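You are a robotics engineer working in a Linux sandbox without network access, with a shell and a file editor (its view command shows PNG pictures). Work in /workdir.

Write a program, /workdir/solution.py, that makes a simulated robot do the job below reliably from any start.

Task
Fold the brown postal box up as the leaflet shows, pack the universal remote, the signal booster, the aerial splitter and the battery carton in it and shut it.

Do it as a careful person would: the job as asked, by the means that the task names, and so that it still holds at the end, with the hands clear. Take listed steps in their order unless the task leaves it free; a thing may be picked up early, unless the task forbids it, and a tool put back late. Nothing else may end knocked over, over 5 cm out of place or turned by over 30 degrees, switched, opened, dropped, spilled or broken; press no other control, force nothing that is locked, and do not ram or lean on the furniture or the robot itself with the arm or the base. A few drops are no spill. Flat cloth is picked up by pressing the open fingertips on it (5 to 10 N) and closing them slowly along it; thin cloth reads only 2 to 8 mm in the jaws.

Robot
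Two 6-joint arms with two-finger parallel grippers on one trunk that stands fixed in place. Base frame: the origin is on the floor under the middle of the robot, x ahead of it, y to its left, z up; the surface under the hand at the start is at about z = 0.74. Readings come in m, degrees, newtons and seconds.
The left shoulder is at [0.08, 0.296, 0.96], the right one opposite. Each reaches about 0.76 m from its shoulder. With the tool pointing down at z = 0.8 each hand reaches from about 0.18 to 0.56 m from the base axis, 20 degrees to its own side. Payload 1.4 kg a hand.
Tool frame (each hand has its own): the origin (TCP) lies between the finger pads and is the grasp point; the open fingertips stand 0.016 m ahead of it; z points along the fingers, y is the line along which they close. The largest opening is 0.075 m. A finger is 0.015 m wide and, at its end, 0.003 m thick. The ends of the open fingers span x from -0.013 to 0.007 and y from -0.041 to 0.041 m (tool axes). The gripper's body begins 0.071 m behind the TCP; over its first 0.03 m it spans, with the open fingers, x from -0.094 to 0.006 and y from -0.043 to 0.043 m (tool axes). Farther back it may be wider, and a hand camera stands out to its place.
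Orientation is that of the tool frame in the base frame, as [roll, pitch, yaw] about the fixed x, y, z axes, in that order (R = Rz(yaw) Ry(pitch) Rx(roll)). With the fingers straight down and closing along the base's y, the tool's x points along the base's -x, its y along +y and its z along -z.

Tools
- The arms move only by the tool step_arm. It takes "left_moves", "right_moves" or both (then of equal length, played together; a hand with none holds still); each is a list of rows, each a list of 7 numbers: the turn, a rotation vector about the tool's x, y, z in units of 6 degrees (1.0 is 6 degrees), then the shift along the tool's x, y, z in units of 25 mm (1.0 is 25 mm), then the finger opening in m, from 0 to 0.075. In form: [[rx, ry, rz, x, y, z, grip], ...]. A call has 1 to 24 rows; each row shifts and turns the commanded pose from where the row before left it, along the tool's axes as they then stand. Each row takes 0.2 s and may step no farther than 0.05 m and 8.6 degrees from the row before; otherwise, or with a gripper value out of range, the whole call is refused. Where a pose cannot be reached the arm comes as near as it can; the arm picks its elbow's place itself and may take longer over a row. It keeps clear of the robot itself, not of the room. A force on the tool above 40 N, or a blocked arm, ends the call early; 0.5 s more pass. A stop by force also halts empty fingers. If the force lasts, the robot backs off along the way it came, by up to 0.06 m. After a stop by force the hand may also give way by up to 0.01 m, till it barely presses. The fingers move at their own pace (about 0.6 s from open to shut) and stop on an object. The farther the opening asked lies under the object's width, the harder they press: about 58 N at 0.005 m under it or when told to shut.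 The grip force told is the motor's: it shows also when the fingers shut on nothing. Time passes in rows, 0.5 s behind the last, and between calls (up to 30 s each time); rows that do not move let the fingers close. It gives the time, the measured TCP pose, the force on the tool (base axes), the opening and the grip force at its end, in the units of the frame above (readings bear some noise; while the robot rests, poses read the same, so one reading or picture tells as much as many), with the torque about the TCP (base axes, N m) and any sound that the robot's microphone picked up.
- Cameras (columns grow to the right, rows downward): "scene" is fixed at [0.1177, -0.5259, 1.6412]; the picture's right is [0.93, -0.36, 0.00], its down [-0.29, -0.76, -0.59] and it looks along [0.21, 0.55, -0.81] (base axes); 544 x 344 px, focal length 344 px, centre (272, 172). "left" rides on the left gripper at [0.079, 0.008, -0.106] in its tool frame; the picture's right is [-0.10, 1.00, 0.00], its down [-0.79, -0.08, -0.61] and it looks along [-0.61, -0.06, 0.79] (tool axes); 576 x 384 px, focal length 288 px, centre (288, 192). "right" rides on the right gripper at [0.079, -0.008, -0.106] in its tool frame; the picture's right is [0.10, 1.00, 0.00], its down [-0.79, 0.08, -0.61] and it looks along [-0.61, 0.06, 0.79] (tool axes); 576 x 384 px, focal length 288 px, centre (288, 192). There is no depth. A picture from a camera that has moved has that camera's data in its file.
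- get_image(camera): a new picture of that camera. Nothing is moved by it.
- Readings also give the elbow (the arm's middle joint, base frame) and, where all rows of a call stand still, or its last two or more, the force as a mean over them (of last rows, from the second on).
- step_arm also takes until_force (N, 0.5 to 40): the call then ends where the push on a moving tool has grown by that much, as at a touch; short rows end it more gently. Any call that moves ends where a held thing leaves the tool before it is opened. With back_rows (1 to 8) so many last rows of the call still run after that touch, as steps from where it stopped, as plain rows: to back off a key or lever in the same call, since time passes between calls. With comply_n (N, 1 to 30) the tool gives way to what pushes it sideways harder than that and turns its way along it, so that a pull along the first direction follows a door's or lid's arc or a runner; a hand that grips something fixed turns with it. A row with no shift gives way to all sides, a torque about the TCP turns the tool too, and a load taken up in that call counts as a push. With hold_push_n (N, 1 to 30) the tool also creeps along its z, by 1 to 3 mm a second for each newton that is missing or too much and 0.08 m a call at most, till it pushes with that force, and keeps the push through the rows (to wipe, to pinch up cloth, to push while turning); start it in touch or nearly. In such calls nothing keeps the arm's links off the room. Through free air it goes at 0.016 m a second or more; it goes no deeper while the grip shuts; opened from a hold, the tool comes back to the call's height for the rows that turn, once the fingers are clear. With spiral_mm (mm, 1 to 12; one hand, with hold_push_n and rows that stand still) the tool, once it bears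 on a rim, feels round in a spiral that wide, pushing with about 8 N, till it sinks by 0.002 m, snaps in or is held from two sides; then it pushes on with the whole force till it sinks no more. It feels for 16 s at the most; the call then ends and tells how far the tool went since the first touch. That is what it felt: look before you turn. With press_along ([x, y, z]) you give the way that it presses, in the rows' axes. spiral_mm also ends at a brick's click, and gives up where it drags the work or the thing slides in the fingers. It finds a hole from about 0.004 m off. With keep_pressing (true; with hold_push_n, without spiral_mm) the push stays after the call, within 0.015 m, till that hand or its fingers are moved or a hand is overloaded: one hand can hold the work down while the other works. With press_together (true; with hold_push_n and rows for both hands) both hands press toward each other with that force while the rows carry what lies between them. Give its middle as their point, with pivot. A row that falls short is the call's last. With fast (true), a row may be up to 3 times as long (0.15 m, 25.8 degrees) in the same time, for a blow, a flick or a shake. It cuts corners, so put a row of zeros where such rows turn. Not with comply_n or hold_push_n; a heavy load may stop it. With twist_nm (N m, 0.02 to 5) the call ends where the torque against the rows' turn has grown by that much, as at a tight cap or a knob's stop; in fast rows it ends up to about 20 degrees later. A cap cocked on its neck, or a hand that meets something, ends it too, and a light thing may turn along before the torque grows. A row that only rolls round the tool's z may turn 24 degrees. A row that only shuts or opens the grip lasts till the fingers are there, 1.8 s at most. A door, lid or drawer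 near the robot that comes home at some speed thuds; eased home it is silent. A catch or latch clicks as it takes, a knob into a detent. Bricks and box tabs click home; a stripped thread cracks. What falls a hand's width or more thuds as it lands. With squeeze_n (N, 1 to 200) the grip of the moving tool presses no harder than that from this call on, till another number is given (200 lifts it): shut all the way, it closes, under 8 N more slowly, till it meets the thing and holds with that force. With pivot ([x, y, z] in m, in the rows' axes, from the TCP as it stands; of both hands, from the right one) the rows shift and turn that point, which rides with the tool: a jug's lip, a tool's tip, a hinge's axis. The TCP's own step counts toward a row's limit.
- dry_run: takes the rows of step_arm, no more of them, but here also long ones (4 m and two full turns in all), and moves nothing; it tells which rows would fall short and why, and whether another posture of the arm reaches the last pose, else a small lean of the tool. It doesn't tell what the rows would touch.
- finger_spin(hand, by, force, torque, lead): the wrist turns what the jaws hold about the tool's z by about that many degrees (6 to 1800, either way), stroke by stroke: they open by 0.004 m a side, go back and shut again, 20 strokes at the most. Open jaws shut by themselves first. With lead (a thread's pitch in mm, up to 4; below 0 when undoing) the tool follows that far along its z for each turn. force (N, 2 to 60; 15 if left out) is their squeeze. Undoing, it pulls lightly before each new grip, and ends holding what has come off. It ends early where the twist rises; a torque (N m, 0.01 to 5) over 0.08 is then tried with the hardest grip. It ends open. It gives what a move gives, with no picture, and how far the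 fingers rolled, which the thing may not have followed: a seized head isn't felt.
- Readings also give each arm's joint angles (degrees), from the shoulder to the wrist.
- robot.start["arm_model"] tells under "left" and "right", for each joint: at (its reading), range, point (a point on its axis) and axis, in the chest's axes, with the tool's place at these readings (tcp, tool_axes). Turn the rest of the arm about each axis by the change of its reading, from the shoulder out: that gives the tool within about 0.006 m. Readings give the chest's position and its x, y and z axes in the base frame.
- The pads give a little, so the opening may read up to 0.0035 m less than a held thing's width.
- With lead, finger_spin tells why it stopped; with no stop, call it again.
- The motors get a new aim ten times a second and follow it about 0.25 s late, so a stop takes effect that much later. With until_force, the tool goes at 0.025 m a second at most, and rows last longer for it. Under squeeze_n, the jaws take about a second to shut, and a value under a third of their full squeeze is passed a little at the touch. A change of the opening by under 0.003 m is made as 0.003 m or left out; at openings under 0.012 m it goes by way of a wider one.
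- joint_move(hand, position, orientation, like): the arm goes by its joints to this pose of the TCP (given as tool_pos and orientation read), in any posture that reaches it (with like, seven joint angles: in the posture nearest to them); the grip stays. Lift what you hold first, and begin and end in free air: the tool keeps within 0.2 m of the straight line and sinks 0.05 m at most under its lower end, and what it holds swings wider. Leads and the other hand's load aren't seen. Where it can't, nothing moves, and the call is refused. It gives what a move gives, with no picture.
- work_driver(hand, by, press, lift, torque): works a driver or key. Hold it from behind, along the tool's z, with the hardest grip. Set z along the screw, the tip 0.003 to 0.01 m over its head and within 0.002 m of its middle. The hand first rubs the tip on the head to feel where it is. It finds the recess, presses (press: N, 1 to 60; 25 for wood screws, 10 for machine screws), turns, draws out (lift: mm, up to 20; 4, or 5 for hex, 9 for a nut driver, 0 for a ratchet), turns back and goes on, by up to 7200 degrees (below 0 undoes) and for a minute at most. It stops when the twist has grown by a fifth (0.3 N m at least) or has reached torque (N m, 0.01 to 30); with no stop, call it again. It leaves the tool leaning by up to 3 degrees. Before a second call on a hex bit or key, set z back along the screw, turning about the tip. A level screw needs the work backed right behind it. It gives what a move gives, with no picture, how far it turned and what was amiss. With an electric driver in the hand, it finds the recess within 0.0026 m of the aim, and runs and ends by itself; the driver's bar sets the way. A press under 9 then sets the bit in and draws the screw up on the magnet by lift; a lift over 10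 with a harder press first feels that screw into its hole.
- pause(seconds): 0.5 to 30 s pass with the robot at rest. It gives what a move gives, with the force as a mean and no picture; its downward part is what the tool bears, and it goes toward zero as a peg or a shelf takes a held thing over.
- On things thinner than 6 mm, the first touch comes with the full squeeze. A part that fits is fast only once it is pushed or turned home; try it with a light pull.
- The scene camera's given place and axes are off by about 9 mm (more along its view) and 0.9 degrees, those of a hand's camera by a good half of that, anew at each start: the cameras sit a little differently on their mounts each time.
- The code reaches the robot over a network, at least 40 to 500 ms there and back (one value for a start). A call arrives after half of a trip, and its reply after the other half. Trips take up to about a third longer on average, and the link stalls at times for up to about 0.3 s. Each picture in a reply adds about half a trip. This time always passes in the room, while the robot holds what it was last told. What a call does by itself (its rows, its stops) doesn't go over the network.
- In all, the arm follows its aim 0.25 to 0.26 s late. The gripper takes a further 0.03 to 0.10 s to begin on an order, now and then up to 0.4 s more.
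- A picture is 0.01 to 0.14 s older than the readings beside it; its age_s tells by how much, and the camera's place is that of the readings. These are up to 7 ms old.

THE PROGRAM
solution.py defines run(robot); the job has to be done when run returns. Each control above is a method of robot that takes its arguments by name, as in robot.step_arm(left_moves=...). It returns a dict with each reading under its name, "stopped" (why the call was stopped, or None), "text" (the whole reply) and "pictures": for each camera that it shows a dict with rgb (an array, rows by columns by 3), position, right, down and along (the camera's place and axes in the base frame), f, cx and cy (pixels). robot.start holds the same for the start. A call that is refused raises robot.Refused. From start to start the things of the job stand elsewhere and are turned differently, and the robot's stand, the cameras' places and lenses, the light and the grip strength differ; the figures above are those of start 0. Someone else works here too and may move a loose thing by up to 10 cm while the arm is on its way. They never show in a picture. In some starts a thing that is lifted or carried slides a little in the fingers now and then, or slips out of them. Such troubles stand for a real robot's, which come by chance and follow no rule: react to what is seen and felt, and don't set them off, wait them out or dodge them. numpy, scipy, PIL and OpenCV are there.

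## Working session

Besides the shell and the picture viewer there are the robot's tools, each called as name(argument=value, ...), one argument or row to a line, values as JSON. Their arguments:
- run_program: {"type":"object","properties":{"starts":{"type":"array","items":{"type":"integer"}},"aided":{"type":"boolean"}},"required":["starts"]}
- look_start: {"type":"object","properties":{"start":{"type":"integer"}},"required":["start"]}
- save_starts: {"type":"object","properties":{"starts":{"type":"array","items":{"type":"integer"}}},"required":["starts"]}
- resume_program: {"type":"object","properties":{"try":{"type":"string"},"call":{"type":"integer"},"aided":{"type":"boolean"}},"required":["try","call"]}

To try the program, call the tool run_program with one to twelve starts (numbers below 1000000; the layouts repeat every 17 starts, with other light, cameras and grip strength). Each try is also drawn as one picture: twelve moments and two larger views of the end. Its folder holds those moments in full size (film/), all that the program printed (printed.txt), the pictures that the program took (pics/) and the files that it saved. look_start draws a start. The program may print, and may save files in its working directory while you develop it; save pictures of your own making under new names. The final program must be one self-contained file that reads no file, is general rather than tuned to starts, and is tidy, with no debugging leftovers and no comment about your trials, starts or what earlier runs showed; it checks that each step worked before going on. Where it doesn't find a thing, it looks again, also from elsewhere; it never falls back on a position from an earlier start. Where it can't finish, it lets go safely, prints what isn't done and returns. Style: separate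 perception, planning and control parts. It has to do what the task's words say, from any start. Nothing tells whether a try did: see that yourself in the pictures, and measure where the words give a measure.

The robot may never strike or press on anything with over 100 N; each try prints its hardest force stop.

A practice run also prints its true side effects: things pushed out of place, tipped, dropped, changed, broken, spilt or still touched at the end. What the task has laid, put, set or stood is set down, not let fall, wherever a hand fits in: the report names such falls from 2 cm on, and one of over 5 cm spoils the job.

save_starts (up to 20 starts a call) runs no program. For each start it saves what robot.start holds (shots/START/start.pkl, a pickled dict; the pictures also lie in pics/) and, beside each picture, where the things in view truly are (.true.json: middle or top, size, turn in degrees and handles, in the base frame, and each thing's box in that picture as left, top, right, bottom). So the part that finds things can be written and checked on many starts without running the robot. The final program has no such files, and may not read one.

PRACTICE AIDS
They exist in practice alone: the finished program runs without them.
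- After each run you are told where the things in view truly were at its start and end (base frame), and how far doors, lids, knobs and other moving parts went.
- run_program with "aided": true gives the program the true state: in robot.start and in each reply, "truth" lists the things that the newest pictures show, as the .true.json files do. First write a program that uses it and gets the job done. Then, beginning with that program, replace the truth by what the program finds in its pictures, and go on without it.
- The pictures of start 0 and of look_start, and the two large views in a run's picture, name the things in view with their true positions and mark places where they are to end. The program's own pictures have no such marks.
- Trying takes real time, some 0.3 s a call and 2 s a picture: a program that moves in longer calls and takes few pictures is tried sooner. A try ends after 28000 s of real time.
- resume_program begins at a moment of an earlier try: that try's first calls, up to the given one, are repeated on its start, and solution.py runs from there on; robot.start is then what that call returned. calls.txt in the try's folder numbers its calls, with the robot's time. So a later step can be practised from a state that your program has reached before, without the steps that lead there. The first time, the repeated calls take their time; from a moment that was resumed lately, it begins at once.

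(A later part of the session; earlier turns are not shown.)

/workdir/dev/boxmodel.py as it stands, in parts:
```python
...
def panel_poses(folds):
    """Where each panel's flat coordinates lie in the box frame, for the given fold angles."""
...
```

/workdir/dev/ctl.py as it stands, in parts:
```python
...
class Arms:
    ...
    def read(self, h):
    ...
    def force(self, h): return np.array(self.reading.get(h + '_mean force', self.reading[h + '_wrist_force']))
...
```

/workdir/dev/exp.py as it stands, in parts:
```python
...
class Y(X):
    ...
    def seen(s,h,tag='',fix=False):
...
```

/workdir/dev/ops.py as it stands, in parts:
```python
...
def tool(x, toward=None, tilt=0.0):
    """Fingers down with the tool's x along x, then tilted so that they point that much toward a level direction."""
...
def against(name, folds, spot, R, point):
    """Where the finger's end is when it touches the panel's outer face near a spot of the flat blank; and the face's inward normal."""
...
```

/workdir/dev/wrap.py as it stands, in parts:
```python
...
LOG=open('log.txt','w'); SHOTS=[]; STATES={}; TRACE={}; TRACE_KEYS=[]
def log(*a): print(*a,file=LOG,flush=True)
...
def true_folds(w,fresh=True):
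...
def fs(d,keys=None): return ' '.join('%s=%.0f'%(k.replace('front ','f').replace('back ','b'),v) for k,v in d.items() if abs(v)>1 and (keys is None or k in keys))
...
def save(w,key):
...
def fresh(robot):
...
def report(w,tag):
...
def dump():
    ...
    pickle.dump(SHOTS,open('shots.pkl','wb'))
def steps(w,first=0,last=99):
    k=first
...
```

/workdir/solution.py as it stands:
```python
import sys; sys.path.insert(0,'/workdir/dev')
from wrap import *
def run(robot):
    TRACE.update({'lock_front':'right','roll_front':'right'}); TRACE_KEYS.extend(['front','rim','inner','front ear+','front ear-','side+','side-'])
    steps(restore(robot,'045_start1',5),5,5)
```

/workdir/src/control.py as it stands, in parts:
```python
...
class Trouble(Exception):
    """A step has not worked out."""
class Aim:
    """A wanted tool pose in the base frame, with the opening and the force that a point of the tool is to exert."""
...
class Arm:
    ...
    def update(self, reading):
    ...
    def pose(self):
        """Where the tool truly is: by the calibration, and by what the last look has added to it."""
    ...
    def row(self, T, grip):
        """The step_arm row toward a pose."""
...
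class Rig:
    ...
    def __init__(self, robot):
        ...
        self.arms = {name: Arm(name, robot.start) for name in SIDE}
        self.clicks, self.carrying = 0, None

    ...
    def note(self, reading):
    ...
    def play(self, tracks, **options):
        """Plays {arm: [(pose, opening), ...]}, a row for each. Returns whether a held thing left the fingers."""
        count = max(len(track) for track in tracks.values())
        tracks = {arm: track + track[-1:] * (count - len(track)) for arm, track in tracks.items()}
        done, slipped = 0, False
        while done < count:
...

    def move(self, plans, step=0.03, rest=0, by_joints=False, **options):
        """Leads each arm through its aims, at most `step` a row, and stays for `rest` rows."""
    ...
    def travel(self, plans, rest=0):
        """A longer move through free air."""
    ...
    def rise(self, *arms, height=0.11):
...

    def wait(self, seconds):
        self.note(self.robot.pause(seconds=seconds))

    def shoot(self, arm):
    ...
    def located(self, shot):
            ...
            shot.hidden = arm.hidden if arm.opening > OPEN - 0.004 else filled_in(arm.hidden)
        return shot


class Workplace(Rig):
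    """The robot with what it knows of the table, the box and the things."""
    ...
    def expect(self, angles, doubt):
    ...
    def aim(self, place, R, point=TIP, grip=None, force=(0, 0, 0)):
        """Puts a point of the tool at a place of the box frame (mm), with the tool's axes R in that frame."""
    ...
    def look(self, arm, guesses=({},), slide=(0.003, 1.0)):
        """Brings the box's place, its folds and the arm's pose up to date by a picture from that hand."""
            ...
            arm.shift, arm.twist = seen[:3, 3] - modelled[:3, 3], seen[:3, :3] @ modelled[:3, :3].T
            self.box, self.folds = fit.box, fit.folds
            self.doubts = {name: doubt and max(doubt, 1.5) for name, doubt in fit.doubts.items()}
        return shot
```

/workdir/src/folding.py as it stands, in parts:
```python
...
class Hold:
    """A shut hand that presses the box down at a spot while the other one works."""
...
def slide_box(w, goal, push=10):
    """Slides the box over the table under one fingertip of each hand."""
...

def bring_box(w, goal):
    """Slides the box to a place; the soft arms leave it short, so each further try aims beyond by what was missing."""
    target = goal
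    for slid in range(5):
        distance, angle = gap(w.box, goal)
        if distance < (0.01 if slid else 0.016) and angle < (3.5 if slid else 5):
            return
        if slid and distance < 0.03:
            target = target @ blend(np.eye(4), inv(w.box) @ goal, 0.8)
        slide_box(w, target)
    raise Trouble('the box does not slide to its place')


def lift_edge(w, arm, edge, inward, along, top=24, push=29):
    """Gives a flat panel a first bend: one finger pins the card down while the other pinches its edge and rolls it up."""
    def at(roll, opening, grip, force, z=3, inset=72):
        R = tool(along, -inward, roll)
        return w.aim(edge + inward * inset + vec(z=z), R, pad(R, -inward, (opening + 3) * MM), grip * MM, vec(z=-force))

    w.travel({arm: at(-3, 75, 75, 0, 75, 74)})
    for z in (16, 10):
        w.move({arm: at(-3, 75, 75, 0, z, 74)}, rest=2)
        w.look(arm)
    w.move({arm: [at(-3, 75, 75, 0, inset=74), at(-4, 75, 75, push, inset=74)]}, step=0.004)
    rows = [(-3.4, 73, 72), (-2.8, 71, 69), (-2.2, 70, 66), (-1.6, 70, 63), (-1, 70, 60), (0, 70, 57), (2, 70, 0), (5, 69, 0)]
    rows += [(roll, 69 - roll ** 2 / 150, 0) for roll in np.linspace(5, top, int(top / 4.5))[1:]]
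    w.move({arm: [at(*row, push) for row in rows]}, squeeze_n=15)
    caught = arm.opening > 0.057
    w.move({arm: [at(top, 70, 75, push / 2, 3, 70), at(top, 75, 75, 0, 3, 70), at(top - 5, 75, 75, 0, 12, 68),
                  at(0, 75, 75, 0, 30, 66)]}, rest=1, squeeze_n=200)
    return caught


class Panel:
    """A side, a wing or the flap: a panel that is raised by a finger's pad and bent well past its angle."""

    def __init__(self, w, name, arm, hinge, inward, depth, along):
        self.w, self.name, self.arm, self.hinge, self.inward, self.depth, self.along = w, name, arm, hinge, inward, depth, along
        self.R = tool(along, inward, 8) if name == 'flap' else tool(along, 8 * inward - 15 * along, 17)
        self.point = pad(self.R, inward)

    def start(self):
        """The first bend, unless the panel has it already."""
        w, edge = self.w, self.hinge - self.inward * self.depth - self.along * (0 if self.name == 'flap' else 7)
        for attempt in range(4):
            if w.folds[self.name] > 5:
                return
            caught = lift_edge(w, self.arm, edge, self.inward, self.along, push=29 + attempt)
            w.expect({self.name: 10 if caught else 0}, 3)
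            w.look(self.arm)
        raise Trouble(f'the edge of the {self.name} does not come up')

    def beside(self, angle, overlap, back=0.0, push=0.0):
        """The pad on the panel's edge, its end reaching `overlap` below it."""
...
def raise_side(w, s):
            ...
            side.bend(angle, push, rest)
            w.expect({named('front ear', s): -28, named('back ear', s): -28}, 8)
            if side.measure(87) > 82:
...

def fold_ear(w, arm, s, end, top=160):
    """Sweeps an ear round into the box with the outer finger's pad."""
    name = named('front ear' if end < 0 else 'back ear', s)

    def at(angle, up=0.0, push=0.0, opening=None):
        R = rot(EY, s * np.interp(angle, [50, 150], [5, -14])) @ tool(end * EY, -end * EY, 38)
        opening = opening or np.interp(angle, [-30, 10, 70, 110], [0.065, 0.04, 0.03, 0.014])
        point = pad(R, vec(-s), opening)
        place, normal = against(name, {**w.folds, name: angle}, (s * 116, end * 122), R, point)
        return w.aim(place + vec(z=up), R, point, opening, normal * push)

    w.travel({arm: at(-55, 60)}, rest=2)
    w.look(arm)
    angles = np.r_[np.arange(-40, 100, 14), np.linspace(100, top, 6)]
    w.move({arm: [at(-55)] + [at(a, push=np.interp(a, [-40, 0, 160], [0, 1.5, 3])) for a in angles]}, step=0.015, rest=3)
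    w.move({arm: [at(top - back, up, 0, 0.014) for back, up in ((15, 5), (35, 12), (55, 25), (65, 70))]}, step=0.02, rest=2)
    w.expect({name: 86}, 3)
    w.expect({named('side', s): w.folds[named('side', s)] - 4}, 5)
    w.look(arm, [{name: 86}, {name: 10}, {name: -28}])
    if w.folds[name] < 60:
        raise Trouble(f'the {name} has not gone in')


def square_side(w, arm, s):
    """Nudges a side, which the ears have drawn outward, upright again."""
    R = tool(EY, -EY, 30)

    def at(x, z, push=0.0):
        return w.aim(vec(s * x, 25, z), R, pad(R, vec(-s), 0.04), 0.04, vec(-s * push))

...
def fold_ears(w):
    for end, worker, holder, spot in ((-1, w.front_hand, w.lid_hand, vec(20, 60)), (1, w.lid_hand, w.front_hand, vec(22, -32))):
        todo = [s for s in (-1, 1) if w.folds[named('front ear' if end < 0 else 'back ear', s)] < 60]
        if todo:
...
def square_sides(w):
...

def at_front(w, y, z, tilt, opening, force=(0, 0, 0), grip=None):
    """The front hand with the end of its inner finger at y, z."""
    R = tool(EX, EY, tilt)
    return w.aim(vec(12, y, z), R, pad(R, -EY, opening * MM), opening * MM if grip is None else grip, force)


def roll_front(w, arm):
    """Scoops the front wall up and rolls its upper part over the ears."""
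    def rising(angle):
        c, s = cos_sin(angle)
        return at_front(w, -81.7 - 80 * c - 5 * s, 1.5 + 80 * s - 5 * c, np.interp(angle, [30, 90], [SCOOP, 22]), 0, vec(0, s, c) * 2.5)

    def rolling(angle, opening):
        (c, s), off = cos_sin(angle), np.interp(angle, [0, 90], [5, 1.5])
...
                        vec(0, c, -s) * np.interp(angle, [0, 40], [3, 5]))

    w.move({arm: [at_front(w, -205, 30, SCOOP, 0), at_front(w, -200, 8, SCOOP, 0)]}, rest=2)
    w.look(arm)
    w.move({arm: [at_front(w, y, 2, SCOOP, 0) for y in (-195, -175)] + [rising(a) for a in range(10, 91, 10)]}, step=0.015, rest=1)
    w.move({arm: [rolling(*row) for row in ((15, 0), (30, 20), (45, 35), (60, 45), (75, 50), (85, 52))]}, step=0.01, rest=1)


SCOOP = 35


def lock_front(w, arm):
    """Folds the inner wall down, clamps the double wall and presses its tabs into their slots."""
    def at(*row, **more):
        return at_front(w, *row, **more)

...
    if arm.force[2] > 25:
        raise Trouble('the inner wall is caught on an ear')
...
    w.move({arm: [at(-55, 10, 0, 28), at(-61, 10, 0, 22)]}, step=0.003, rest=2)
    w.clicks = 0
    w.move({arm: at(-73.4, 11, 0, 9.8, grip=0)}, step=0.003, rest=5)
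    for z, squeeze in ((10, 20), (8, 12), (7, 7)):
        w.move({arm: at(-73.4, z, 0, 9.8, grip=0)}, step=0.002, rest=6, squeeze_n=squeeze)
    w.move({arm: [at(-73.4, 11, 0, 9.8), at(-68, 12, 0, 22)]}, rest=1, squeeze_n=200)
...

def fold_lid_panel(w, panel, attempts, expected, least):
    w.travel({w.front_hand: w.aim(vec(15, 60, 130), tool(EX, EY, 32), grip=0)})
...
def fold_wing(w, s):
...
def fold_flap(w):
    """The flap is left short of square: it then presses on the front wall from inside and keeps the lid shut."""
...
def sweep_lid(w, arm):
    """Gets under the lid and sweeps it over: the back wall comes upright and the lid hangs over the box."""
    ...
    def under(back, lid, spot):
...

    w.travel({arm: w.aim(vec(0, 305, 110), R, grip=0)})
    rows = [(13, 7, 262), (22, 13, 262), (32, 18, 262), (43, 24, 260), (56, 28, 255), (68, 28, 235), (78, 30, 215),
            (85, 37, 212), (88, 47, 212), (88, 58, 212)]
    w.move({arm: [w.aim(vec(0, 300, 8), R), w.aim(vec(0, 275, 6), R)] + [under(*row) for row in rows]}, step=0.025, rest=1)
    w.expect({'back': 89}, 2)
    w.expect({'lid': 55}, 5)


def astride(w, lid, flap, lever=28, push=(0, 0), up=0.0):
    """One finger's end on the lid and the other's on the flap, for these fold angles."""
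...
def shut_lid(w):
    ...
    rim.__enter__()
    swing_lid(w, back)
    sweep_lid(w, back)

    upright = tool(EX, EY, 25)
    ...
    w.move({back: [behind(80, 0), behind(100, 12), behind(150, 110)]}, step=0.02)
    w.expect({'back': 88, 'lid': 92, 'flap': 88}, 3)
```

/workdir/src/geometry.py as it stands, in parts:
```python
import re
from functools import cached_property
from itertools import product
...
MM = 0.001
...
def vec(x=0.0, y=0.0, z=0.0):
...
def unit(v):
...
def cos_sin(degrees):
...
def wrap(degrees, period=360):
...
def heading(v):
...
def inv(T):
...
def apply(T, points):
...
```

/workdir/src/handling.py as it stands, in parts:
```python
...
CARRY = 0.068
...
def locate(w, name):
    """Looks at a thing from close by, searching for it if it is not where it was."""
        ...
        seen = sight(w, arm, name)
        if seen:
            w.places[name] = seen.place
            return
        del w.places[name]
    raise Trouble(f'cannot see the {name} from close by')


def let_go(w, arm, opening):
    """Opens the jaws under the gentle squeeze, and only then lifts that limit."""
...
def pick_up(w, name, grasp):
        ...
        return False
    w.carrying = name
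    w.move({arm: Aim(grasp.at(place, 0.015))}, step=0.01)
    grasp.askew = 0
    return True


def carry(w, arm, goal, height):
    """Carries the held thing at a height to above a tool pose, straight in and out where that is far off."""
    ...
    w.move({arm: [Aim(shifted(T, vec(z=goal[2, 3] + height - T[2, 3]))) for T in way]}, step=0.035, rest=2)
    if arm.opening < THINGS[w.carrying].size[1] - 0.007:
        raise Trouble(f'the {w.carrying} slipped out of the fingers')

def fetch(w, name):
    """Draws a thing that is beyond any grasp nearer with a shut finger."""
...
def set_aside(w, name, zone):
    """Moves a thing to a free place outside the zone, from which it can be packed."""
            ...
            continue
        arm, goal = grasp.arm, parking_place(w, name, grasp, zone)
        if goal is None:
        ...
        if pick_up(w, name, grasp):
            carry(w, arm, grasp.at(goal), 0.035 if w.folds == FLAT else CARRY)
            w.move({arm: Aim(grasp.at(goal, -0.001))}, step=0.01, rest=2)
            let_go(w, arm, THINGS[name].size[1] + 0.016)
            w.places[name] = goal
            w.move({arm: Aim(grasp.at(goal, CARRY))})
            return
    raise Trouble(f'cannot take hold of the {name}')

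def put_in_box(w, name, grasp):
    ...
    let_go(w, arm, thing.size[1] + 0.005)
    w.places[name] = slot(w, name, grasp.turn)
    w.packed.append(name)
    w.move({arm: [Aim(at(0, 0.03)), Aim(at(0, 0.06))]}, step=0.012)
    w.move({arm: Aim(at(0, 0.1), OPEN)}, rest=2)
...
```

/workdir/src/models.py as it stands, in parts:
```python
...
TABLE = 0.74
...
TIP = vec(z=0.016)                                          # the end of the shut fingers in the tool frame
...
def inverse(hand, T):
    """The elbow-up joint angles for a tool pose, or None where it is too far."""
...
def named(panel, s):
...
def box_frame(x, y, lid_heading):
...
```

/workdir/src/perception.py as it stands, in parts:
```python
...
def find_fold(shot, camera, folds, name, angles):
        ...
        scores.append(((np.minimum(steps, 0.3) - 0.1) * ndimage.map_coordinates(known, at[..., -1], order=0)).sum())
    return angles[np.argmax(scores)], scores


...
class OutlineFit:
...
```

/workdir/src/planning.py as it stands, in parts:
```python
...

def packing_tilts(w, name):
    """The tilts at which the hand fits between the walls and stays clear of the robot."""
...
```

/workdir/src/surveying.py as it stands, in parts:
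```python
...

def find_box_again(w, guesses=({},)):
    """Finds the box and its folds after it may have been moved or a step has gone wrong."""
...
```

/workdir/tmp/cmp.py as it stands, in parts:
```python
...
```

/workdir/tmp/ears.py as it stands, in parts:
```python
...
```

```bash
cd /workdir
python - <<'E'
s=open('src/perception.py').read()
s=s.replace("    return angles[np.argmax(scores)], scores\n","    return float(angles[np.argmax(scores)])\n")
open('src/perception.py','w').write(s)

s=open('src/control.py').read()
s=s.replace("""            self.box, self.folds = fit.box, fit.folds
""","""            self.box, self.folds, shot.camera = fit.box, fit.folds, fit.camera
""")
s=s.replace("""        return shot
""","""        return shot
""")
s=s.replace("""    def wait(self, seconds):
        self.note(self.robot.pause(seconds=seconds))
""","""    def withdraw(self):
        \"\"\"Loosens the jaws and draws each hand back along its fingers, wherever a step has left it.\"\"\"
        self.wait(0.5)
        for arm in self.arms.values():
            arm.commanded, arm.grip = arm.read, arm.opening + 0.012 * (arm.opening > 0.001)
        self.play({arm: [(arm.commanded, arm.grip)] * 4 for arm in self.arms.values()})
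        low = [arm for arm in self.arms.values() if arm.pose()[2, 3] < TABLE + 0.19]
        if low:
            self.move({arm: Aim(arm.pose() @ pose(vec(z=-0.05), np.eye(3))) for arm in low}, step=0.012, squeeze_n=200)

    def wait(self, seconds):
        self.note(self.robot.pause(seconds=seconds))
""")
open('src/control.py','w').write(s)

s=open('src/folding.py').read()
a,b=s.index("def bring_box("),s.index("class Panel:")
s=s[:a]+'''def bring_box(w, goal):
    """Slides the box to a place. The fingertips slip on it, so they are led a little beyond."""
    middle, lost = vec(20, 80) * MM, vec()
    for slid in range(6):
        distance, angle = gap(w.box, goal)
        if distance < (0.011 if slid else 0.016) and angle < (4 if slid else 5):
            return
        centre, way = apply(goal, middle), unit(apply(goal, middle) - apply(w.box, middle) + 1e-9)
        turn = rot(EZ, np.clip(0.45 * wrap(heading(goal[:, 1]) - heading(w.box[:, 1])), -10, 10))
        target = pose(centre - turn @ centre + way * np.clip(0.55 * lost @ way, 0, 0.012), turn) @ goal
        slide_box(w, target)
        lost = apply(target, middle) - apply(w.box, middle)
    if gap(w.box, goal)[0] > 0.02 or gap(w.box, goal)[1] > 7:
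        raise Trouble('the box does not slide to its place')


def lift_edge(w, arm, name, edge, inward, along, top=24):
    """Gives a flat panel a first bend: one finger pins the card down while the other pinches its edge and rolls it up."""
    def at(roll, opening, grip, force, z=3, inset=72):
        R = tool(along, -inward, roll)
        return w.aim(edge + inward * inset + vec(z=z), R, pad(R, -inward, (opening + 3) * MM), grip * MM, vec(z=-force))

    rows = [(-3.4, 73, 72), (-2.8, 71, 69), (-2.2, 70, 66), (-1.6, 70, 63), (-1, 70, 60), (0, 70, 57), (2, 70, 0), (5, 69, 0)]
    rows += [(roll, 69 - roll ** 2 / 150, 0) for roll in np.linspace(5, top, int(top / 4.5))[1:]]
    for push in (29, 30, 31, 32):
        w.travel({arm: at(-3, 75, 75, 0, 75, 74)})
        for z in (16, 10):
            w.move({arm: at(-3, 75, 75, 0, z, 74)}, rest=2)
            w.look(arm)
        w.move({arm: [at(-3, 75, 75, 0, inset=74), at(-4, 75, 75, push, inset=74)]}, step=0.004)
        w.move({arm: [at(*row, push) for row in rows]}, squeeze_n=15)
        w.move({arm: [at(top, 70, 75, push / 2, 3, 70), at(top, 75, 75, 0, 3, 70), at(top - 5, 75, 75, 0, 12, 68),
                      at(20, 75, 75, 0, 22, 70), at(28, 75, 75, 0, 20, 100)]}, rest=2, squeeze_n=200)
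        w.expect({name: 0}, 5)
        w.look(arm, [{name: angle} for angle in (0, 12, 26)], slide=(0.002, 0.7))
        if w.folds[name] > 6:
            return
    raise Trouble(f'the edge of the {name} does not come up')


'''+s[b:]
a,b=s.index("    def start(self):"),s.index("    def beside(")
s=s[:a]+'''    def start(self):
        """The first bend, unless the panel has it already."""
        edge = self.hinge - self.inward * self.depth - self.along * (0 if self.name == 'flap' else 7)
        if self.w.folds[self.name] <= 6:
            lift_edge(self.w, self.arm, self.name, edge, self.inward, self.along)
        else:
            self.w.travel({self.arm: self.beside(self.w.folds[self.name], -60, 9)})

'''+s[b:]
s=s.replace("w.expect({named('front ear', s): -28, named('back ear', s): -28}, 8)","w.expect({named('front ear', s): -33, named('back ear', s): -33}, 8)")
a,b=s.index("def fold_ear("),s.index("def square_side(")
s=s[:a]+'''def fold_ear(w, arm, s, end, top=160):
    """Sweeps an ear round into the box with the outer finger's pad."""
    name, side = named('front ear' if end < 0 else 'back ear', s), named('side', s)

    def at(angle, up=0.0, push=0.0, opening=None):
        lean = np.interp(angle, [50, 150], [5, -14]) + np.interp(angle, [30, 70, 110, 150], [0, 1, 1, 0]) * (90 - w.folds[side])
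        R = rot(EY, s * lean) @ tool(end * EY, -end * EY, 38)
        opening = opening or np.interp(angle, [-30, 10, 70, 110], [0.065, 0.04, 0.03, 0.014])
        point = pad(R, vec(-s), opening)
        spot = (s * 116, end * np.interp(angle, [10, 60, 110, 150], [122, 117, 117, 121]))
        place, normal = against(name, {**w.folds, name: angle}, spot, R, point)
        return w.aim(place + vec(z=up), R, point, opening, normal * push)

    angles = np.r_[np.arange(-40, 100, 14), np.linspace(100, top, 6)]
    for _ in range(3):
        w.travel({arm: at(-55, 60)}, rest=2)
        w.look(arm)
        w.move({arm: [at(-55)] + [at(a, push=np.interp(a, [-40, 0, 160], [0, 1.5, 3])) for a in angles]}, step=0.015, rest=3)
        w.move({arm: [at(top - back, up, 0, 0.014) for back, up in ((15, 5), (35, 12), (55, 25), (65, 70))]}, step=0.02, rest=2)
        w.expect({name: 88}, 3)
        w.expect({side: w.folds[side] - 4}, 5)
        shot = w.look(arm, [{name: angle} for angle in (88, 10, -33)])
        w.folds[name] = find_fold(shot, inv(w.box) @ shot.camera, w.folds, name, np.arange(-44, 125, 3))
        if w.folds[name] > 72:
            return
    raise Trouble(f'the {name} does not stay in')


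'''+s[b:]
s=s.replace("named('front ear' if end < 0 else 'back ear', s)] < 60]","named('front ear' if end < 0 else 'back ear', s)] <= 72]")
a,b=s.index("def at_front("),s.index("def fold_lid_panel(")
s=s[:a]+'''def at_front(w, y, z, tilt, opening, force=(0, 0, 0), grip=None):
    """The front hand with the end of its inner finger at y, z."""
    R = tool(EX, EY, tilt)
    return w.aim(vec(12, y, z), R, pad(R, -EY, opening * MM), opening * MM if grip is None else grip, force)


def roll_front(w, arm):
    """Scoops the front wall up and rolls its upper part over the ears."""
    def rising(angle, back=0.0, up=0.0, push=0.0):
        T = panel_poses({**w.folds, 'front': angle})['inner']
        _, y, z = apply(T, vec(0, -162, -6) * MM) / MM
        return at_front(w, y - back, max(z, 2) + up, np.interp(angle, [30, 90], [35, 22]), 0, T[:3, 2] * push)

    def rolling(angle, opening):
        (c, s), off = cos_sin(angle), np.interp(angle, [0, 90], [5, 1.5])
        return at_front(w, -79 + 32 * s - off * c, 53 + 32 * c + off * s, 24, opening,
                        vec(0, c, -s) * np.interp(angle, [0, 40], [3, 5]))

    start, bent = max(w.folds['front'] - 10, 0), w.folds['rim'] + w.folds['inner']
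    w.move({arm: [rising(start, 42, 50), rising(start, 38, 6)]}, rest=2)
    w.look(arm)
    w.move({arm: [rising(start, 33), rising(start, 13)] + [rising(a, push=2.5) for a in np.linspace(start + 10, 88, 9)]},
           step=0.015, rest=1)
    rows = ((15, 0), (30, 20), (45, 35), (60, 45), (75, 50), (85, 52))
    w.move({arm: [rolling(angle, opening) for angle, opening in rows if angle > bent - 5]}, step=0.01, rest=1)


def right_front(w, arm):
    """Pushes a front wall that is rolled over, but has sprung outward, upright between the open fingers."""
    def at(angle, up=0.0, push=0.0):
        (c, s), (across, rise) = cos_sin(angle), 75 * np.array(cos_sin(36))
        return at_front(w, -81.7 - 34 * c - 3 * s + across, 34 * s + rise + up, 36, 75, vec(y=push))

    start = max(w.folds['front'] - 22, 15)
    w.move({arm: [at(start, 50), at(start)]}, rest=2)
    w.move({arm: [at(a, 0, 4) for a in np.linspace(start + 15, 90, 6)] + [at_front(w, -46, 66, 32, 47, (0, 2, -2))]}, step=0.01, rest=1)


def lock_front(w, arm):
    """Folds the inner wall down, clamps the double wall and presses its tabs into their slots."""
    def at(*row, **more):
        return at_front(w, *row, **more)

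    def on_top(y, z, push=0.0):
        return w.aim(vec(12, y, z), tool(unit(EX + EY)), grip=0, force=vec(z=-push))

    w.move({arm: [at(-46, 50, 22, 44, (0, 0, -5)), at(-46, 40, 16, 40, (0, 0, -5))]}, step=0.004, rest=1)
    if arm.force[2] > 18:
        raise Trouble('the inner wall does not fold down')
    w.move({arm: [at(-46, 25, 8, 38, (0, 0, -4)), at(-47, 10, 0, 36, (0, 0, -2))]}, step=0.005, rest=2)
    w.move({arm: [at(-55, 10, 0, 28), at(-61, 10, 0, 22)]}, step=0.003, rest=2)
    w.move({arm: at(-73.4, 11, 0, 9.8, grip=0)}, step=0.003, rest=5)
    for z, squeeze in ((10, 20), (8, 12), (6, 7)):
        w.move({arm: at(-73.4, z, 0, 9.8, grip=0)}, step=0.002, rest=6, squeeze_n=squeeze)
    wall = apply(inv(w.box), apply(arm.pose(), TIP))[1] / MM
    w.move({arm: [at(wall + 5, 11, 0, 9.8), at(wall + 11, 12, 0, 22), at(wall + 11, 64, 0, 22)]}, rest=1, squeeze_n=200)
    for y in (wall + 4, wall + 7, wall + 1):
        w.move({arm: on_top(y, 64)})
        w.move({arm: [on_top(y, 54), on_top(y, 52, 12), on_top(y, 52, 27)]}, step=0.004, rest=3)
        w.move({arm: [on_top(y, 54), on_top(y, 66)]})
        if w.clicks >= 2:
            break
    w.move({arm: on_top(y, 100)})


def fold_front(w):
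    arm = w.front_hand
    w.travel({w.lid_hand: w.aim(vec(20, 150, 110), tool(EX, -EY, 32), grip=0)})
    if w.folds['front'] + w.folds['rim'] + w.folds['inner'] <= 6:
        lift_edge(w, arm, 'inner', vec(18, -185.3), EY, EX, top=33)
    w.travel({arm: at_front(w, -190, 45 + 90 * cos_sin(w.folds['front'])[1], 30, 0)})
    with Hold(w, w.lid_hand, vec(20, 15)):
        (roll_front if w.folds['rim'] + w.folds['inner'] < 80 else right_front)(w, arm)
        lock_front(w, arm)
    if w.clicks < 2:
        raise Trouble('the tabs of the front wall have not clicked')
    w.expect(dict.fromkeys(('front', 'rim', 'inner', 'side+', 'side-', 'front ear+', 'front ear-'), 89), 2)


'''+s[b:]
open('src/folding.py','w').write(s)
E
sed -n 1,60p tmp/rehearse.py
```

```text
from ds import *
from folding import *
import folding
st=pickle.load(open('/workdir/shots/0/start.pkl','rb'))
class R0: start=st
class Mock(Workplace):
    def play(s,tracks,**o):
        for arm,tr in tracks.items():
            for T,g in tr: s.rec.append((arm.name,inv(s.ref)@T))
            arm.commanded=arm.read=tr[-1][0]; arm.grip=tr[-1][1]; arm.joints=inverse(arm.name,arm.read); arm.opening=0.062; arm.force=vec()
        s.clicks=2
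    def look(s,*a,**k): pass
    def travel(s,plans,rest=0):
        s.play({a:[(a.command(p),a.grip if p.grip is None else p.grip)] for a,p in plans.items()})
def record():
    w=Mock(R0); w.box=w.ref=box_frame(0.37,0.06,-90); w.front_hand,w.lid_hand=w.arms['left'],w.arms['right']; out={}
    for n,f in (('far',lambda:raise_side(w,-1)),('near',lambda:raise_side(w,1)),('ears',lambda:fold_ears(w)),('sq',lambda:square_sides(w)),('front',lambda:fold_front(w)),('w+',lambda:fold_wing(w,1)),('w-',lambda:fold_wing(w,-1)),('flap',lambda:fold_flap(w)),('shut',lambda:shut_lid(w))):
        w.rec=[]; f(); out[n]=w.rec
    return out
if __name__=='__main__':
    out=record(); pickle.dump(out,open('rec.pkl','wb'))
    xs=np.arange(.30,.461,.02); ys=np.arange(-.08,.17,.04)
    print('x',xs*100)
    for n,rec in out.items():
        print(n,len(rec))
        for y in ys:
            row=[]
            for x in xs:
                B=box_frame(x,y,-90); m=99;why=''
                for h,T in rec[::2]:
                    q=inverse(h,B@T)
                    d=np.minimum(q-JOINT_LIMITS[:,0],JOINT_LIMITS[:,1]-q) if q is not None else np.full(6,-99)
                    if d.min()<m: m=d.min(); why=h[0]+str(d.argmin()+1)
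                row.append('%3.0f%s'%(m,why))
            print('  y%5.2f'%y,*row)
```

```bash
cd /workdir; grep -n "^def \|^class " src/folding.py; grep -n "def withdraw" src/control.py
```

```text
8:class Hold:
30:def slide_box(w, goal, push=10):
60:def bring_box(w, goal):
76:def lift_edge(w, arm, name, edge, inward, along, top=24):
100:class Panel:
159:def raise_side(w, s):
173:def fold_ear(w, arm, s, end, top=160):
201:def square_side(w, arm, s):
214:def fold_ears(w):
225:def square_sides(w):
242:def at_front(w, y, z, tilt, opening, force=(0, 0, 0), grip=None):
248:def roll_front(w, arm):
269:def right_front(w, arm):
280:def lock_front(w, arm):
307:def fold_front(w):
321:def fold_lid_panel(w, panel, attempts, expected, least):
333:def fold_wing(w, s):
338:def fold_flap(w):
348:def swing_lid(w, arm):
365:def sweep_lid(w, arm):
381:def astride(w, lid, flap, lever=28, push=(0, 0), up=0.0):
389:def shut_lid(w):
136:    def withdraw(self):
```

```bash
cd /workdir && python - <<'E'
s=open('src/folding.py').read()
s=s.replace("""        w.expect({name: 88}, 3)
        w.expect({side: w.folds[side] - 4}, 5)
""","""        w.expect({side: w.folds[side] - 4, name: 10}, 5)
""")
s=s.replace('''    w.travel({arm: w.aim(vec(0, 305, 110), R, grip=0)})
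    rows = [(13, 7, 262), (22, 13, 262), (32, 18, 262), (43, 24, 260), (56, 28, 255), (68, 28, 235), (78, 30, 215),
            (85, 37, 212), (88, 47, 212), (88, 58, 212)]
    w.move({arm: [w.aim(vec(0, 300, 8), R), w.aim(vec(0, 275, 6), R)] + [under(*row) for row in rows]}, step=0.025, rest=1)
''','''    rows = [(13, 7, 262), (22, 13, 262), (32, 18, 262), (43, 24, 260), (56, 28, 255), (68, 28, 235), (78, 30, 215),
            (85, 37, 212), (88, 47, 212), (88, 58, 212)]
    way = [under(*row) for row in rows if row[0] + row[1] > min(w.folds['back'] + w.folds['lid'] - 35, 90)]
    w.travel({arm: w.aim(vec(0, 305, 110), R, grip=0)})
    if len(way) == len(rows):
        way = [w.aim(vec(0, 300, 8), R), w.aim(vec(0, 275, 6), R)] + way
    w.move({arm: way}, step=0.025, rest=1)
''')
s=s.replace('''    swing_lid(w, back)
    sweep_lid(w, back)
''','''    if w.folds['back'] + w.folds['lid'] < 16:
        swing_lid(w, back)
    sweep_lid(w, back)
''')
s=s.replace('''    w.expect({'back': 88, 'lid': 92, 'flap': 88}, 3)
''','''    check_lid(w)


def check_lid(w):
    stand_by(w, *w.arms.values())
    w.expect(LID_STATES[0], 6)
    look_over(w, w.lid_hand, 40, LID_STATES)
    if w.folds['back'] < 80 or w.folds['back'] + w.folds['lid'] < 175:
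        raise Trouble('the lid does not stay shut')
''')
s=s.replace('''def swing_lid(w, arm):''','''LID_STATES = [dict(back=back, lid=lid, flap=flap) for back, lid, flap in (
    (88, 92, 88), (86, 84, 80), (80, 65, 68), (65, 50, 68), (50, 40, 68), (32, 18, 66), (13, 7, 66), (0, 0, 66))]


def swing_lid(w, arm):''')
s=s.replace('''def at_front(w, y''','''FRONT_STATES = [dict(front=front, rim=rim, inner=inner) for front, rim, inner in (
    (0, 0, 0), (0, 5, 9), (25, 8, 12), (45, 15, 20), (50, 40, 15), (52, 51, 64), (70, 60, 80), (89, 82, 97))]


def at_front(w, y''')
open('src/folding.py','w').write(s)

s=open('src/surveying.py').read()
a=s.index("def find_box_again(")
s=s[:a]+'''def look_over(w, arm, y, guesses, slide=(0.006, 1.5)):
    """Looks at the box from well above a place on its middle line."""
    x, y, _ = apply(w.box, vec(y=y) * MM)
    T = view(arm, np.clip(x - 0.1, 0.28, 0.38), max(y * SIDE[arm.name], 0), TABLE + 0.22, -10, 0, 0)
    w.travel({arm: Aim(T, OPEN)}, rest=3)
    w.look(arm, guesses, slide)
    stand_by(w, arm)


def find_box_again(w, guesses):
    """Finds the box and its folds after a step has gone wrong; the guesses tell how that may have left them."""
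    shots, headings = look_around(w, WIDE_VIEWS), heading(w.box[:, 1]) + np.arange(-48, 49, 3)
    w.box, _ = find_box(shots, w.folds, headings)
    for arm, y, slide in ((w.lid_hand, 100, (0.02, 4.0)), (w.front_hand, -20, (0.006, 1.5))):
        w.doubts.update(dict.fromkeys(guesses[0], 8))
        look_over(w, arm, y, guesses, slide)
'''
open('src/surveying.py','w').write(s)

s=open('src/handling.py').read()
s=s.replace('''    w.carrying = name
    w.move({arm: Aim(grasp.at(place, 0.015))}, step=0.01)
    grasp.askew = 0
''','''    w.carrying, w.grasp, w.places[name] = name, grasp, place
    w.move({arm: Aim(grasp.at(place, 0.015))}, step=0.01)
    grasp.askew = 0
''')
s=s.replace('''def fetch(w, name):''','''def set_down(w, goal):
    """Carries the held thing to a place on the table and leaves it there."""
    name, grasp, arm = w.carrying, w.grasp, w.grasp.arm
    carry(w, arm, grasp.at(goal), 0.035 if w.folds == FLAT else CARRY)
    w.move({arm: Aim(grasp.at(goal, -0.001))}, step=0.01, rest=2)
    let_go(w, arm, THINGS[name].size[1] + 0.016)
    w.places[name] = goal
    w.move({arm: Aim(grasp.at(goal, CARRY))})


def fetch(w, name):''')
s=s.replace('''        arm, goal = grasp.arm, parking_place(w, name, grasp, zone)''','''        goal = parking_place(w, name, grasp, zone)''')
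s=s.replace('''            carry(w, arm, grasp.at(goal), 0.035 if w.folds == FLAT else CARRY)
            w.move({arm: Aim(grasp.at(goal, -0.001))}, step=0.01, rest=2)
            let_go(w, arm, THINGS[name].size[1] + 0.016)
            w.places[name] = goal
            w.move({arm: Aim(grasp.at(goal, CARRY))})
            return
''','''            set_down(w, goal)
            return
''')
s=s.replace('''    w.places[name] = slot(w, name, grasp.turn)
    w.packed.append(name)
''','''    w.places[name] = slot(w, name, grasp.turn)
''')
s=s.replace('''    if seen:
        w.places[name] = seen.place


def pack(w, name):
    for _ in range(5):
        locate(w, name)
''','''    if seen is None or not in_box(w, name, seen.place):
        raise Trouble(f'the {name} is not seen to lie in the box')
    w.places[name] = seen.place
    w.packed.append(name)


def pack(w, name):
    for _ in range(5):
        locate(w, name)
        if in_box(w, name, w.places[name]):
            w.packed.append(name)
            return
''')
open('src/handling.py','w').write(s)

s=open('src/planning.py').read()
s=s.replace('''def packing_tilts(''','''def in_box(w, name, place):
    """Whether the thing lies between the walls, with room for the wings and the flap."""
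    corners = apply(inv(w.box) @ place, block(*THINGS[name].size[:2] / MM, 0, 0))[:, :2] / MM
    return bool(((corners > (-95, -71)) & (corners < (95, 80))).all())


def packing_tilts(''')
open('src/planning.py','w').write(s)

s=open('src/control.py').read()
s=s.replace("self.clicks, self.carrying = 0, None","self.clicks, self.carrying, self.grasp = 0, None, None")
s=s.replace("done, slipped = 0, False","done = 0")
s=s.replace(''' a row for each. Returns whether a held thing left the fingers."""''',''' a row for each."""''')
s=s.replace('''        """Loosens the jaws and draws each hand back along its fingers, wherever a step has left it."""
        self.wait(0.5)
        for arm in self.arms.values():
            arm.commanded, arm.grip = arm.read, arm.opening + 0.012 * (arm.opening > 0.001)
        self.play({arm: [(arm.commanded, arm.grip)] * 4 for arm in self.arms.values()})
''','''        """Loosens the jaws and draws each hand back along its fingers, wherever a step has left it."""
        self.play({arm: [(arm.commanded, arm.opening + 0.012 * (arm.opening > 0.001))] * 3 for arm in self.arms.values()})
''')
open('src/control.py','w').write(s)

open('src/job.py','w').write('''from folding import *

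# ======================================================================================================================
# The job
# ======================================================================================================================

ATTEMPTS = 4


def settle(w, *places):
    """Clears the way through these places and slides the box to the first of them."""
    zone = swept_zone([w.box, *places])
    for name in in_the_way(w, zone):
        set_aside(w, name, zone)
        stand_by(w, *w.arms.values())
    bring_box(w, places[0])


def far_side(w):
    settle(w, w.far_place, w.near_place)
    raise_side(w, -1)


def at_near_place(step, *arguments):
    def run_there(w):
        settle(w, w.near_place)
        step(w, *arguments)
    return run_there


def side_states(s):
    return [{named('side', s): side, named('front ear', s): ear, named('back ear', s): ear}
            for side, ear in ((0, 0), (12, 0), (30, 0), (55, 0), (84, -33))]


def panel_states(name):
    return [{name: angle} for angle in (0, 12, 35, 62, 92)]


# What is done, how, and the states in which a mishap may leave the folds.
STEPS = [('looking the table over', survey, None),
         ('raising the far side', far_side, side_states(-1)),
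         ('raising the near side', at_near_place(raise_side, 1), side_states(1)),
         ('folding the ears in', at_near_place(fold_ears), [{'side+': 82, 'side-': 82}]),
         ('squaring the sides', at_near_place(square_sides), [{'side+': 82, 'side-': 82}]),
         ('folding and locking the front wall', at_near_place(fold_front), FRONT_STATES),
         ("folding the lid's near wing", at_near_place(fold_wing, 1), panel_states('wing+')),
         ("folding the lid's far wing", at_near_place(fold_wing, -1), panel_states('wing-')),
         ("folding the lid's flap", at_near_place(fold_flap), panel_states('flap')),
         *((f'packing the {name}', partial(pack, name=name), [{}]) for name in THINGS),
         ('shutting the lid', at_near_place(shut_lid), LID_STATES)]


def free_hands(w):
    """Puts back what a hand still holds and takes both hands clear of the work."""
    if w.carrying and holds(w):
        set_down(w, w.places[w.carrying])
    w.carrying = None
    w.withdraw()
    w.rise(*w.arms.values(), height=0.16)
    stand_by(w, *w.arms.values())


def carry_out(w, text, step, states):
    """Does a step, after a mishap once more from a fresh look. Returns whether it is done."""
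    for attempt in range(ATTEMPTS):
        try:
            if attempt and states:
                find_box_again(w, states)
            step(w)
            return True
        except (Trouble, w.robot.Refused) as trouble:
            print(f'{text}: {trouble}')
        for _ in range(3):
            try:
                free_hands(w)
                break
            except (Trouble, w.robot.Refused) as trouble:
                print(f'freeing the hands: {trouble}')
    return False


def run(robot):
    w = Workplace(robot)
    for k, step in enumerate(STEPS):
        if not carry_out(w, *step):
            print('Not done:', '; '.join(text for text, _, _ in STEPS[k:]))
            return
    print('The box is folded, packed and shut.')
''')
s=open('src/geometry.py').read()
s=s.replace("from functools import cached_property","from functools import cached_property, partial")
open('src/geometry.py','w').write(s)
s=open('src/handling.py').read()
s=s.replace('''def carry(w, arm''','''def holds(w):
    return w.grasp.arm.opening > THINGS[w.carrying].size[1] - 0.007


def carry(w, arm''')
s=s.replace("    if arm.opening < THINGS[w.carrying].size[1] - 0.007:","    if not holds(w):")
open('src/handling.py','w').write(s)

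s=open('dev/wrap.py').read()
a=s.index("def steps(")
s=s[:a]+'''def _print(*a):
    e=sys.exc_info()[1]
    where=[(x.name,x.lineno) for x in traceback.extract_tb(e.__traceback__)[2:-1]] if e else ''
    log('TROUBLE',*a,where); NOTES.append('[%d] %s'%(W[0].robot.n,str(a[0])[:110]))
job.print=_print; NOTES=[]; W=[None]
def steps(w,first=0,last=99):
    k=first; W[0]=w; txt=''
    try:
        for k,step in list(enumerate(STEPS))[first:last+1]:
            save(w,k); ok=carry_out(w,*step); txt=report(w,f'{k} {step[0]}')
            if not ok: print('FAILED',k,NOTES); return
        save(w,k+1); print('OK',k,NOTES,fs(true_folds(w,False)))
    except Exception as e:
        print('CRASH',k,repr(e),NOTES,[(x.name,x.lineno) for x in traceback.extract_tb(e.__traceback__)[1:]]); traceback.print_exc(file=LOG)
    finally: dump()
'''
open('dev/wrap.py','w').write(s)
open('solution.py','w').write('''import sys; sys.path.insert(0,'/workdir/dev')
from wrap import *
def run(robot):
    steps(fresh(robot))
''')
E
cat > tmp/mock.py <<'E'
"""kinematic rehearsal of all folding steps (catches crashes, shows joint margins)"""
from sv import *
import folding,surveying
st=pickle.load(open('/workdir/shots/0/start.pkl','rb'))
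class R0: start=st
class S0: camera=np.eye(4)
folding.find_fold=lambda *a:88.
class Mock(Workplace):
    def play(s,tracks,**o):
        for arm,tr in tracks.items():
            import traceback
            who=[x.name for x in traceback.extract_stack() if 'src/fold' in x.filename][-1:]
            for T,g in tr:
                q=inverse(arm.name,T); d=np.minimum(q-JOINT_LIMITS[:,0],JOINT_LIMITS[:,1]-q) if q is not None else np.full(6,-99)
                s.rec.append((round(d.min()),arm.name[0]+str(d.argmin()+1),who)); s.rec2.append((round(clearance(TRUNK,hand_points(T,g))*1000),who))
            arm.commanded=arm.read=tr[-1][0]; arm.grip=tr[-1][1]; arm.joints=inverse(arm.name,arm.read); arm.opening=0.062; arm.force=vec()
        s.clicks=2
    def look(s,arm,guesses=({},),slide=None):
        s.folds.update(guesses[1] if len(guesses)==3 and 0 in guesses[0].values() else guesses[0]); return S0
for x,y,hd in ((.395,.03,-90),(.385,0,-90),(.415,.045,-90),(.395,-.03,90)):
    w=Mock(R0); w.front_hand,w.lid_hand=[w.arms['left'],w.arms['right']][::-hd//90]; out=[]
    def again(st):
        w.folds.update(st); fold_front(w)
    def lid(st):
        w.folds.update(st); shut_lid(w)
    for n,f in (('far',lambda:raise_side(w,-1)),('near',lambda:raise_side(w,1)),('ears',lambda:fold_ears(w)),('sq',lambda:square_sides(w)),('front',lambda:fold_front(w)),('fr2',lambda:again(FRONT_STATES[3])),('fr3',lambda:again(FRONT_STATES[5])),('w+',lambda:fold_wing(w,1)),('w-',lambda:fold_wing(w,-1)),('flap',lambda:fold_flap(w)),('shut',lambda:shut_lid(w)),('shut2',lambda:lid(LID_STATES[4]))):
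        w.box=box_frame(.34,.05*np.sign(-hd),hd) if n=='far' else box_frame(x,y,hd)
        w.rec=[];w.rec2=[]; f(); m=min(w.rec); m2=min(w.rec2); out.append(f'{n}:{m[0]}{m[1]}{m[2] if m[0]<5 else ""}/{m2[0]}{m2[1] if m2[0]<5 else ""}')
    print(x,y,*out)
E
python tmp/mock.py
```

```text
0.395 0.03 far:3l4['lift_edge']/58 near:12l4/27 ears:23l3/41 sq:11r4/68 front:14r4/103 fr2:33l4/103 fr3:33l4/103 w+:20r4/35 w-:19r4/107 flap:31r4/107 shut:8r4/62 shut2:8r4/63
0.385 0 far:3l4['lift_edge']/58 near:10l4/18 ears:23l3/31 sq:15r4/58 front:18l4/94 fr2:32l4/94 fr3:32l4/94 w+:20r3/23 w-:20r4/97 flap:34r4/97 shut:12r4/56 shut2:12r4/56
0.415 0.045 far:3l4['lift_edge']/58 near:9l4/46 ears:16r3/61 sq:6r4/88 front:9r4/123 fr2:31l4/123 fr3:31l4/123 w+:16r4/54 w-:14r4/127 flap:28r4/127 shut:5r4/63 shut2:5r4/63
0.395 -0.03 far:10l4/58 near:12r4/27 ears:23r3/41 sq:11l4/68 front:14l4/103 fr2:33r4/103 fr3:33r4/103 w+:20l4/35 w-:19l4/107 flap:31l4/107 shut:8l4/62 shut2:8l4/63
```

```bash
cd /workdir && cat > tmp/m2.py <<'E'
exec(open('/workdir/tmp/mock.py').read().split('for x,y,hd in')[0])
for x,y in ((.32,.05),(.35,.05),(.36,.07),(.37,.09),(.385,.11),(.36,.04)):
    w=Mock(R0); w.front_hand,w.lid_hand=w.arms['left'],w.arms['right']; w.box=box_frame(x,y,-90); w.rec=[];w.rec2=[]
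    raise_side(w,-1); k=[i for i,r in enumerate(w.rec) if r[0]==min(w.rec)[0]]; print(x,y,min(w.rec),k,[r[0] for r in w.rec if r[2]==['lift_edge']][-30:])
E
python tmp/m2.py
cat > tmp/cal2.py <<'E'
from relook import *
for run in sys.argv[1:]:
    S=shots(run); W=state(run,1); n1=pickle.load(open(f'/workdir/runs/{run}/states.pkl','rb'))[1][0]
    sh=[s for n,s in S.items() if n<=n1 and s.name in SIDE]
    for s in sh: s.hidden=s.hidden*False
    box,arms,agree=calibrate(sh,W.box@pose(vec(.01,-.008),rot(EZ,2)))
    print(run,len(sh),agree,(inv(W.box)@box)[:2,3]/MM,[(arms[h][0]-W.arms[h].offsets).round(1) for h in SIDE])
E
python tmp/cal2.py 045_start1 045_start2 045_start10
```

```text
0.32 0.05 (3, 'l4', ['lift_edge']) [8] [33, 33, 34, 35, 35, 36, 37, 38, 38, 38, 39, 40, 41, 42, 42, 43, 46, 49, 54, 59, 63, 68, 69, 68, 62, 62, 68, 63, 63, 63]
0.35 0.05 (2, 'l4', ['lift_edge']) [8] [26, 26, 25, 25, 25, 25, 25, 25, 25, 24, 25, 27, 29, 30, 31, 33, 37, 43, 49, 55, 60, 65, 67, 65, 59, 59, 66, 68, 68, 68]
0.36 0.07 (2, 'l4', ['lift_edge']) [8] [26, 27, 27, 27, 27, 26, 26, 26, 26, 26, 27, 28, 30, 31, 33, 35, 39, 44, 50, 56, 61, 67, 65, 62, 60, 60, 64, 65, 65, 65]
0.37 0.09 (2, 'l4', ['lift_edge']) [9] [27, 27, 27, 27, 27, 27, 27, 27, 27, 26, 27, 29, 31, 32, 33, 35, 39, 45, 51, 56, 62, 65, 62, 59, 59, 59, 61, 62, 62, 62]
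0.385 0.11 (2, 'l4', ['lift_edge']) [10] [25, 25, 25, 24, 24, 24, 24, 24, 23, 24, 27, 28, 30, 31, 33, 38, 44, 50, 56, 60, 62, 60, 59, 56, 56, 56, 57, 58, 58, 58]
0.36 0.04 (2, 'l4', ['lift_edge']) [8, 9] [16, 16, 15, 15, 15, 15, 15, 14, 14, 14, 15, 17, 19, 21, 23, 25, 30, 36, 44, 52, 58, 63, 63, 62, 54, 56, 64, 68, 68, 68]
045_start1 20 10 [0.1 0. ] [array([-0.,  0., -0.,  0., -0., -0.]), array([-0.,  0., -0.,  0., -0.,  0.])]
045_start2 18 8 [ 0.1 -0.2] [array([-0. , -0. ,  0.1, -0. , -0. ,  0. ]), array([ 0. , -0. ,  0. , -0. , -0. , -0.1])]
045_start10 18 8 [ 0.1 -0.2] [array([ 0.,  0., -0.,  0.,  0., -0.]), array([ 0. , -0. ,  0.1, -0. ,  0. ,  0. ])]
```

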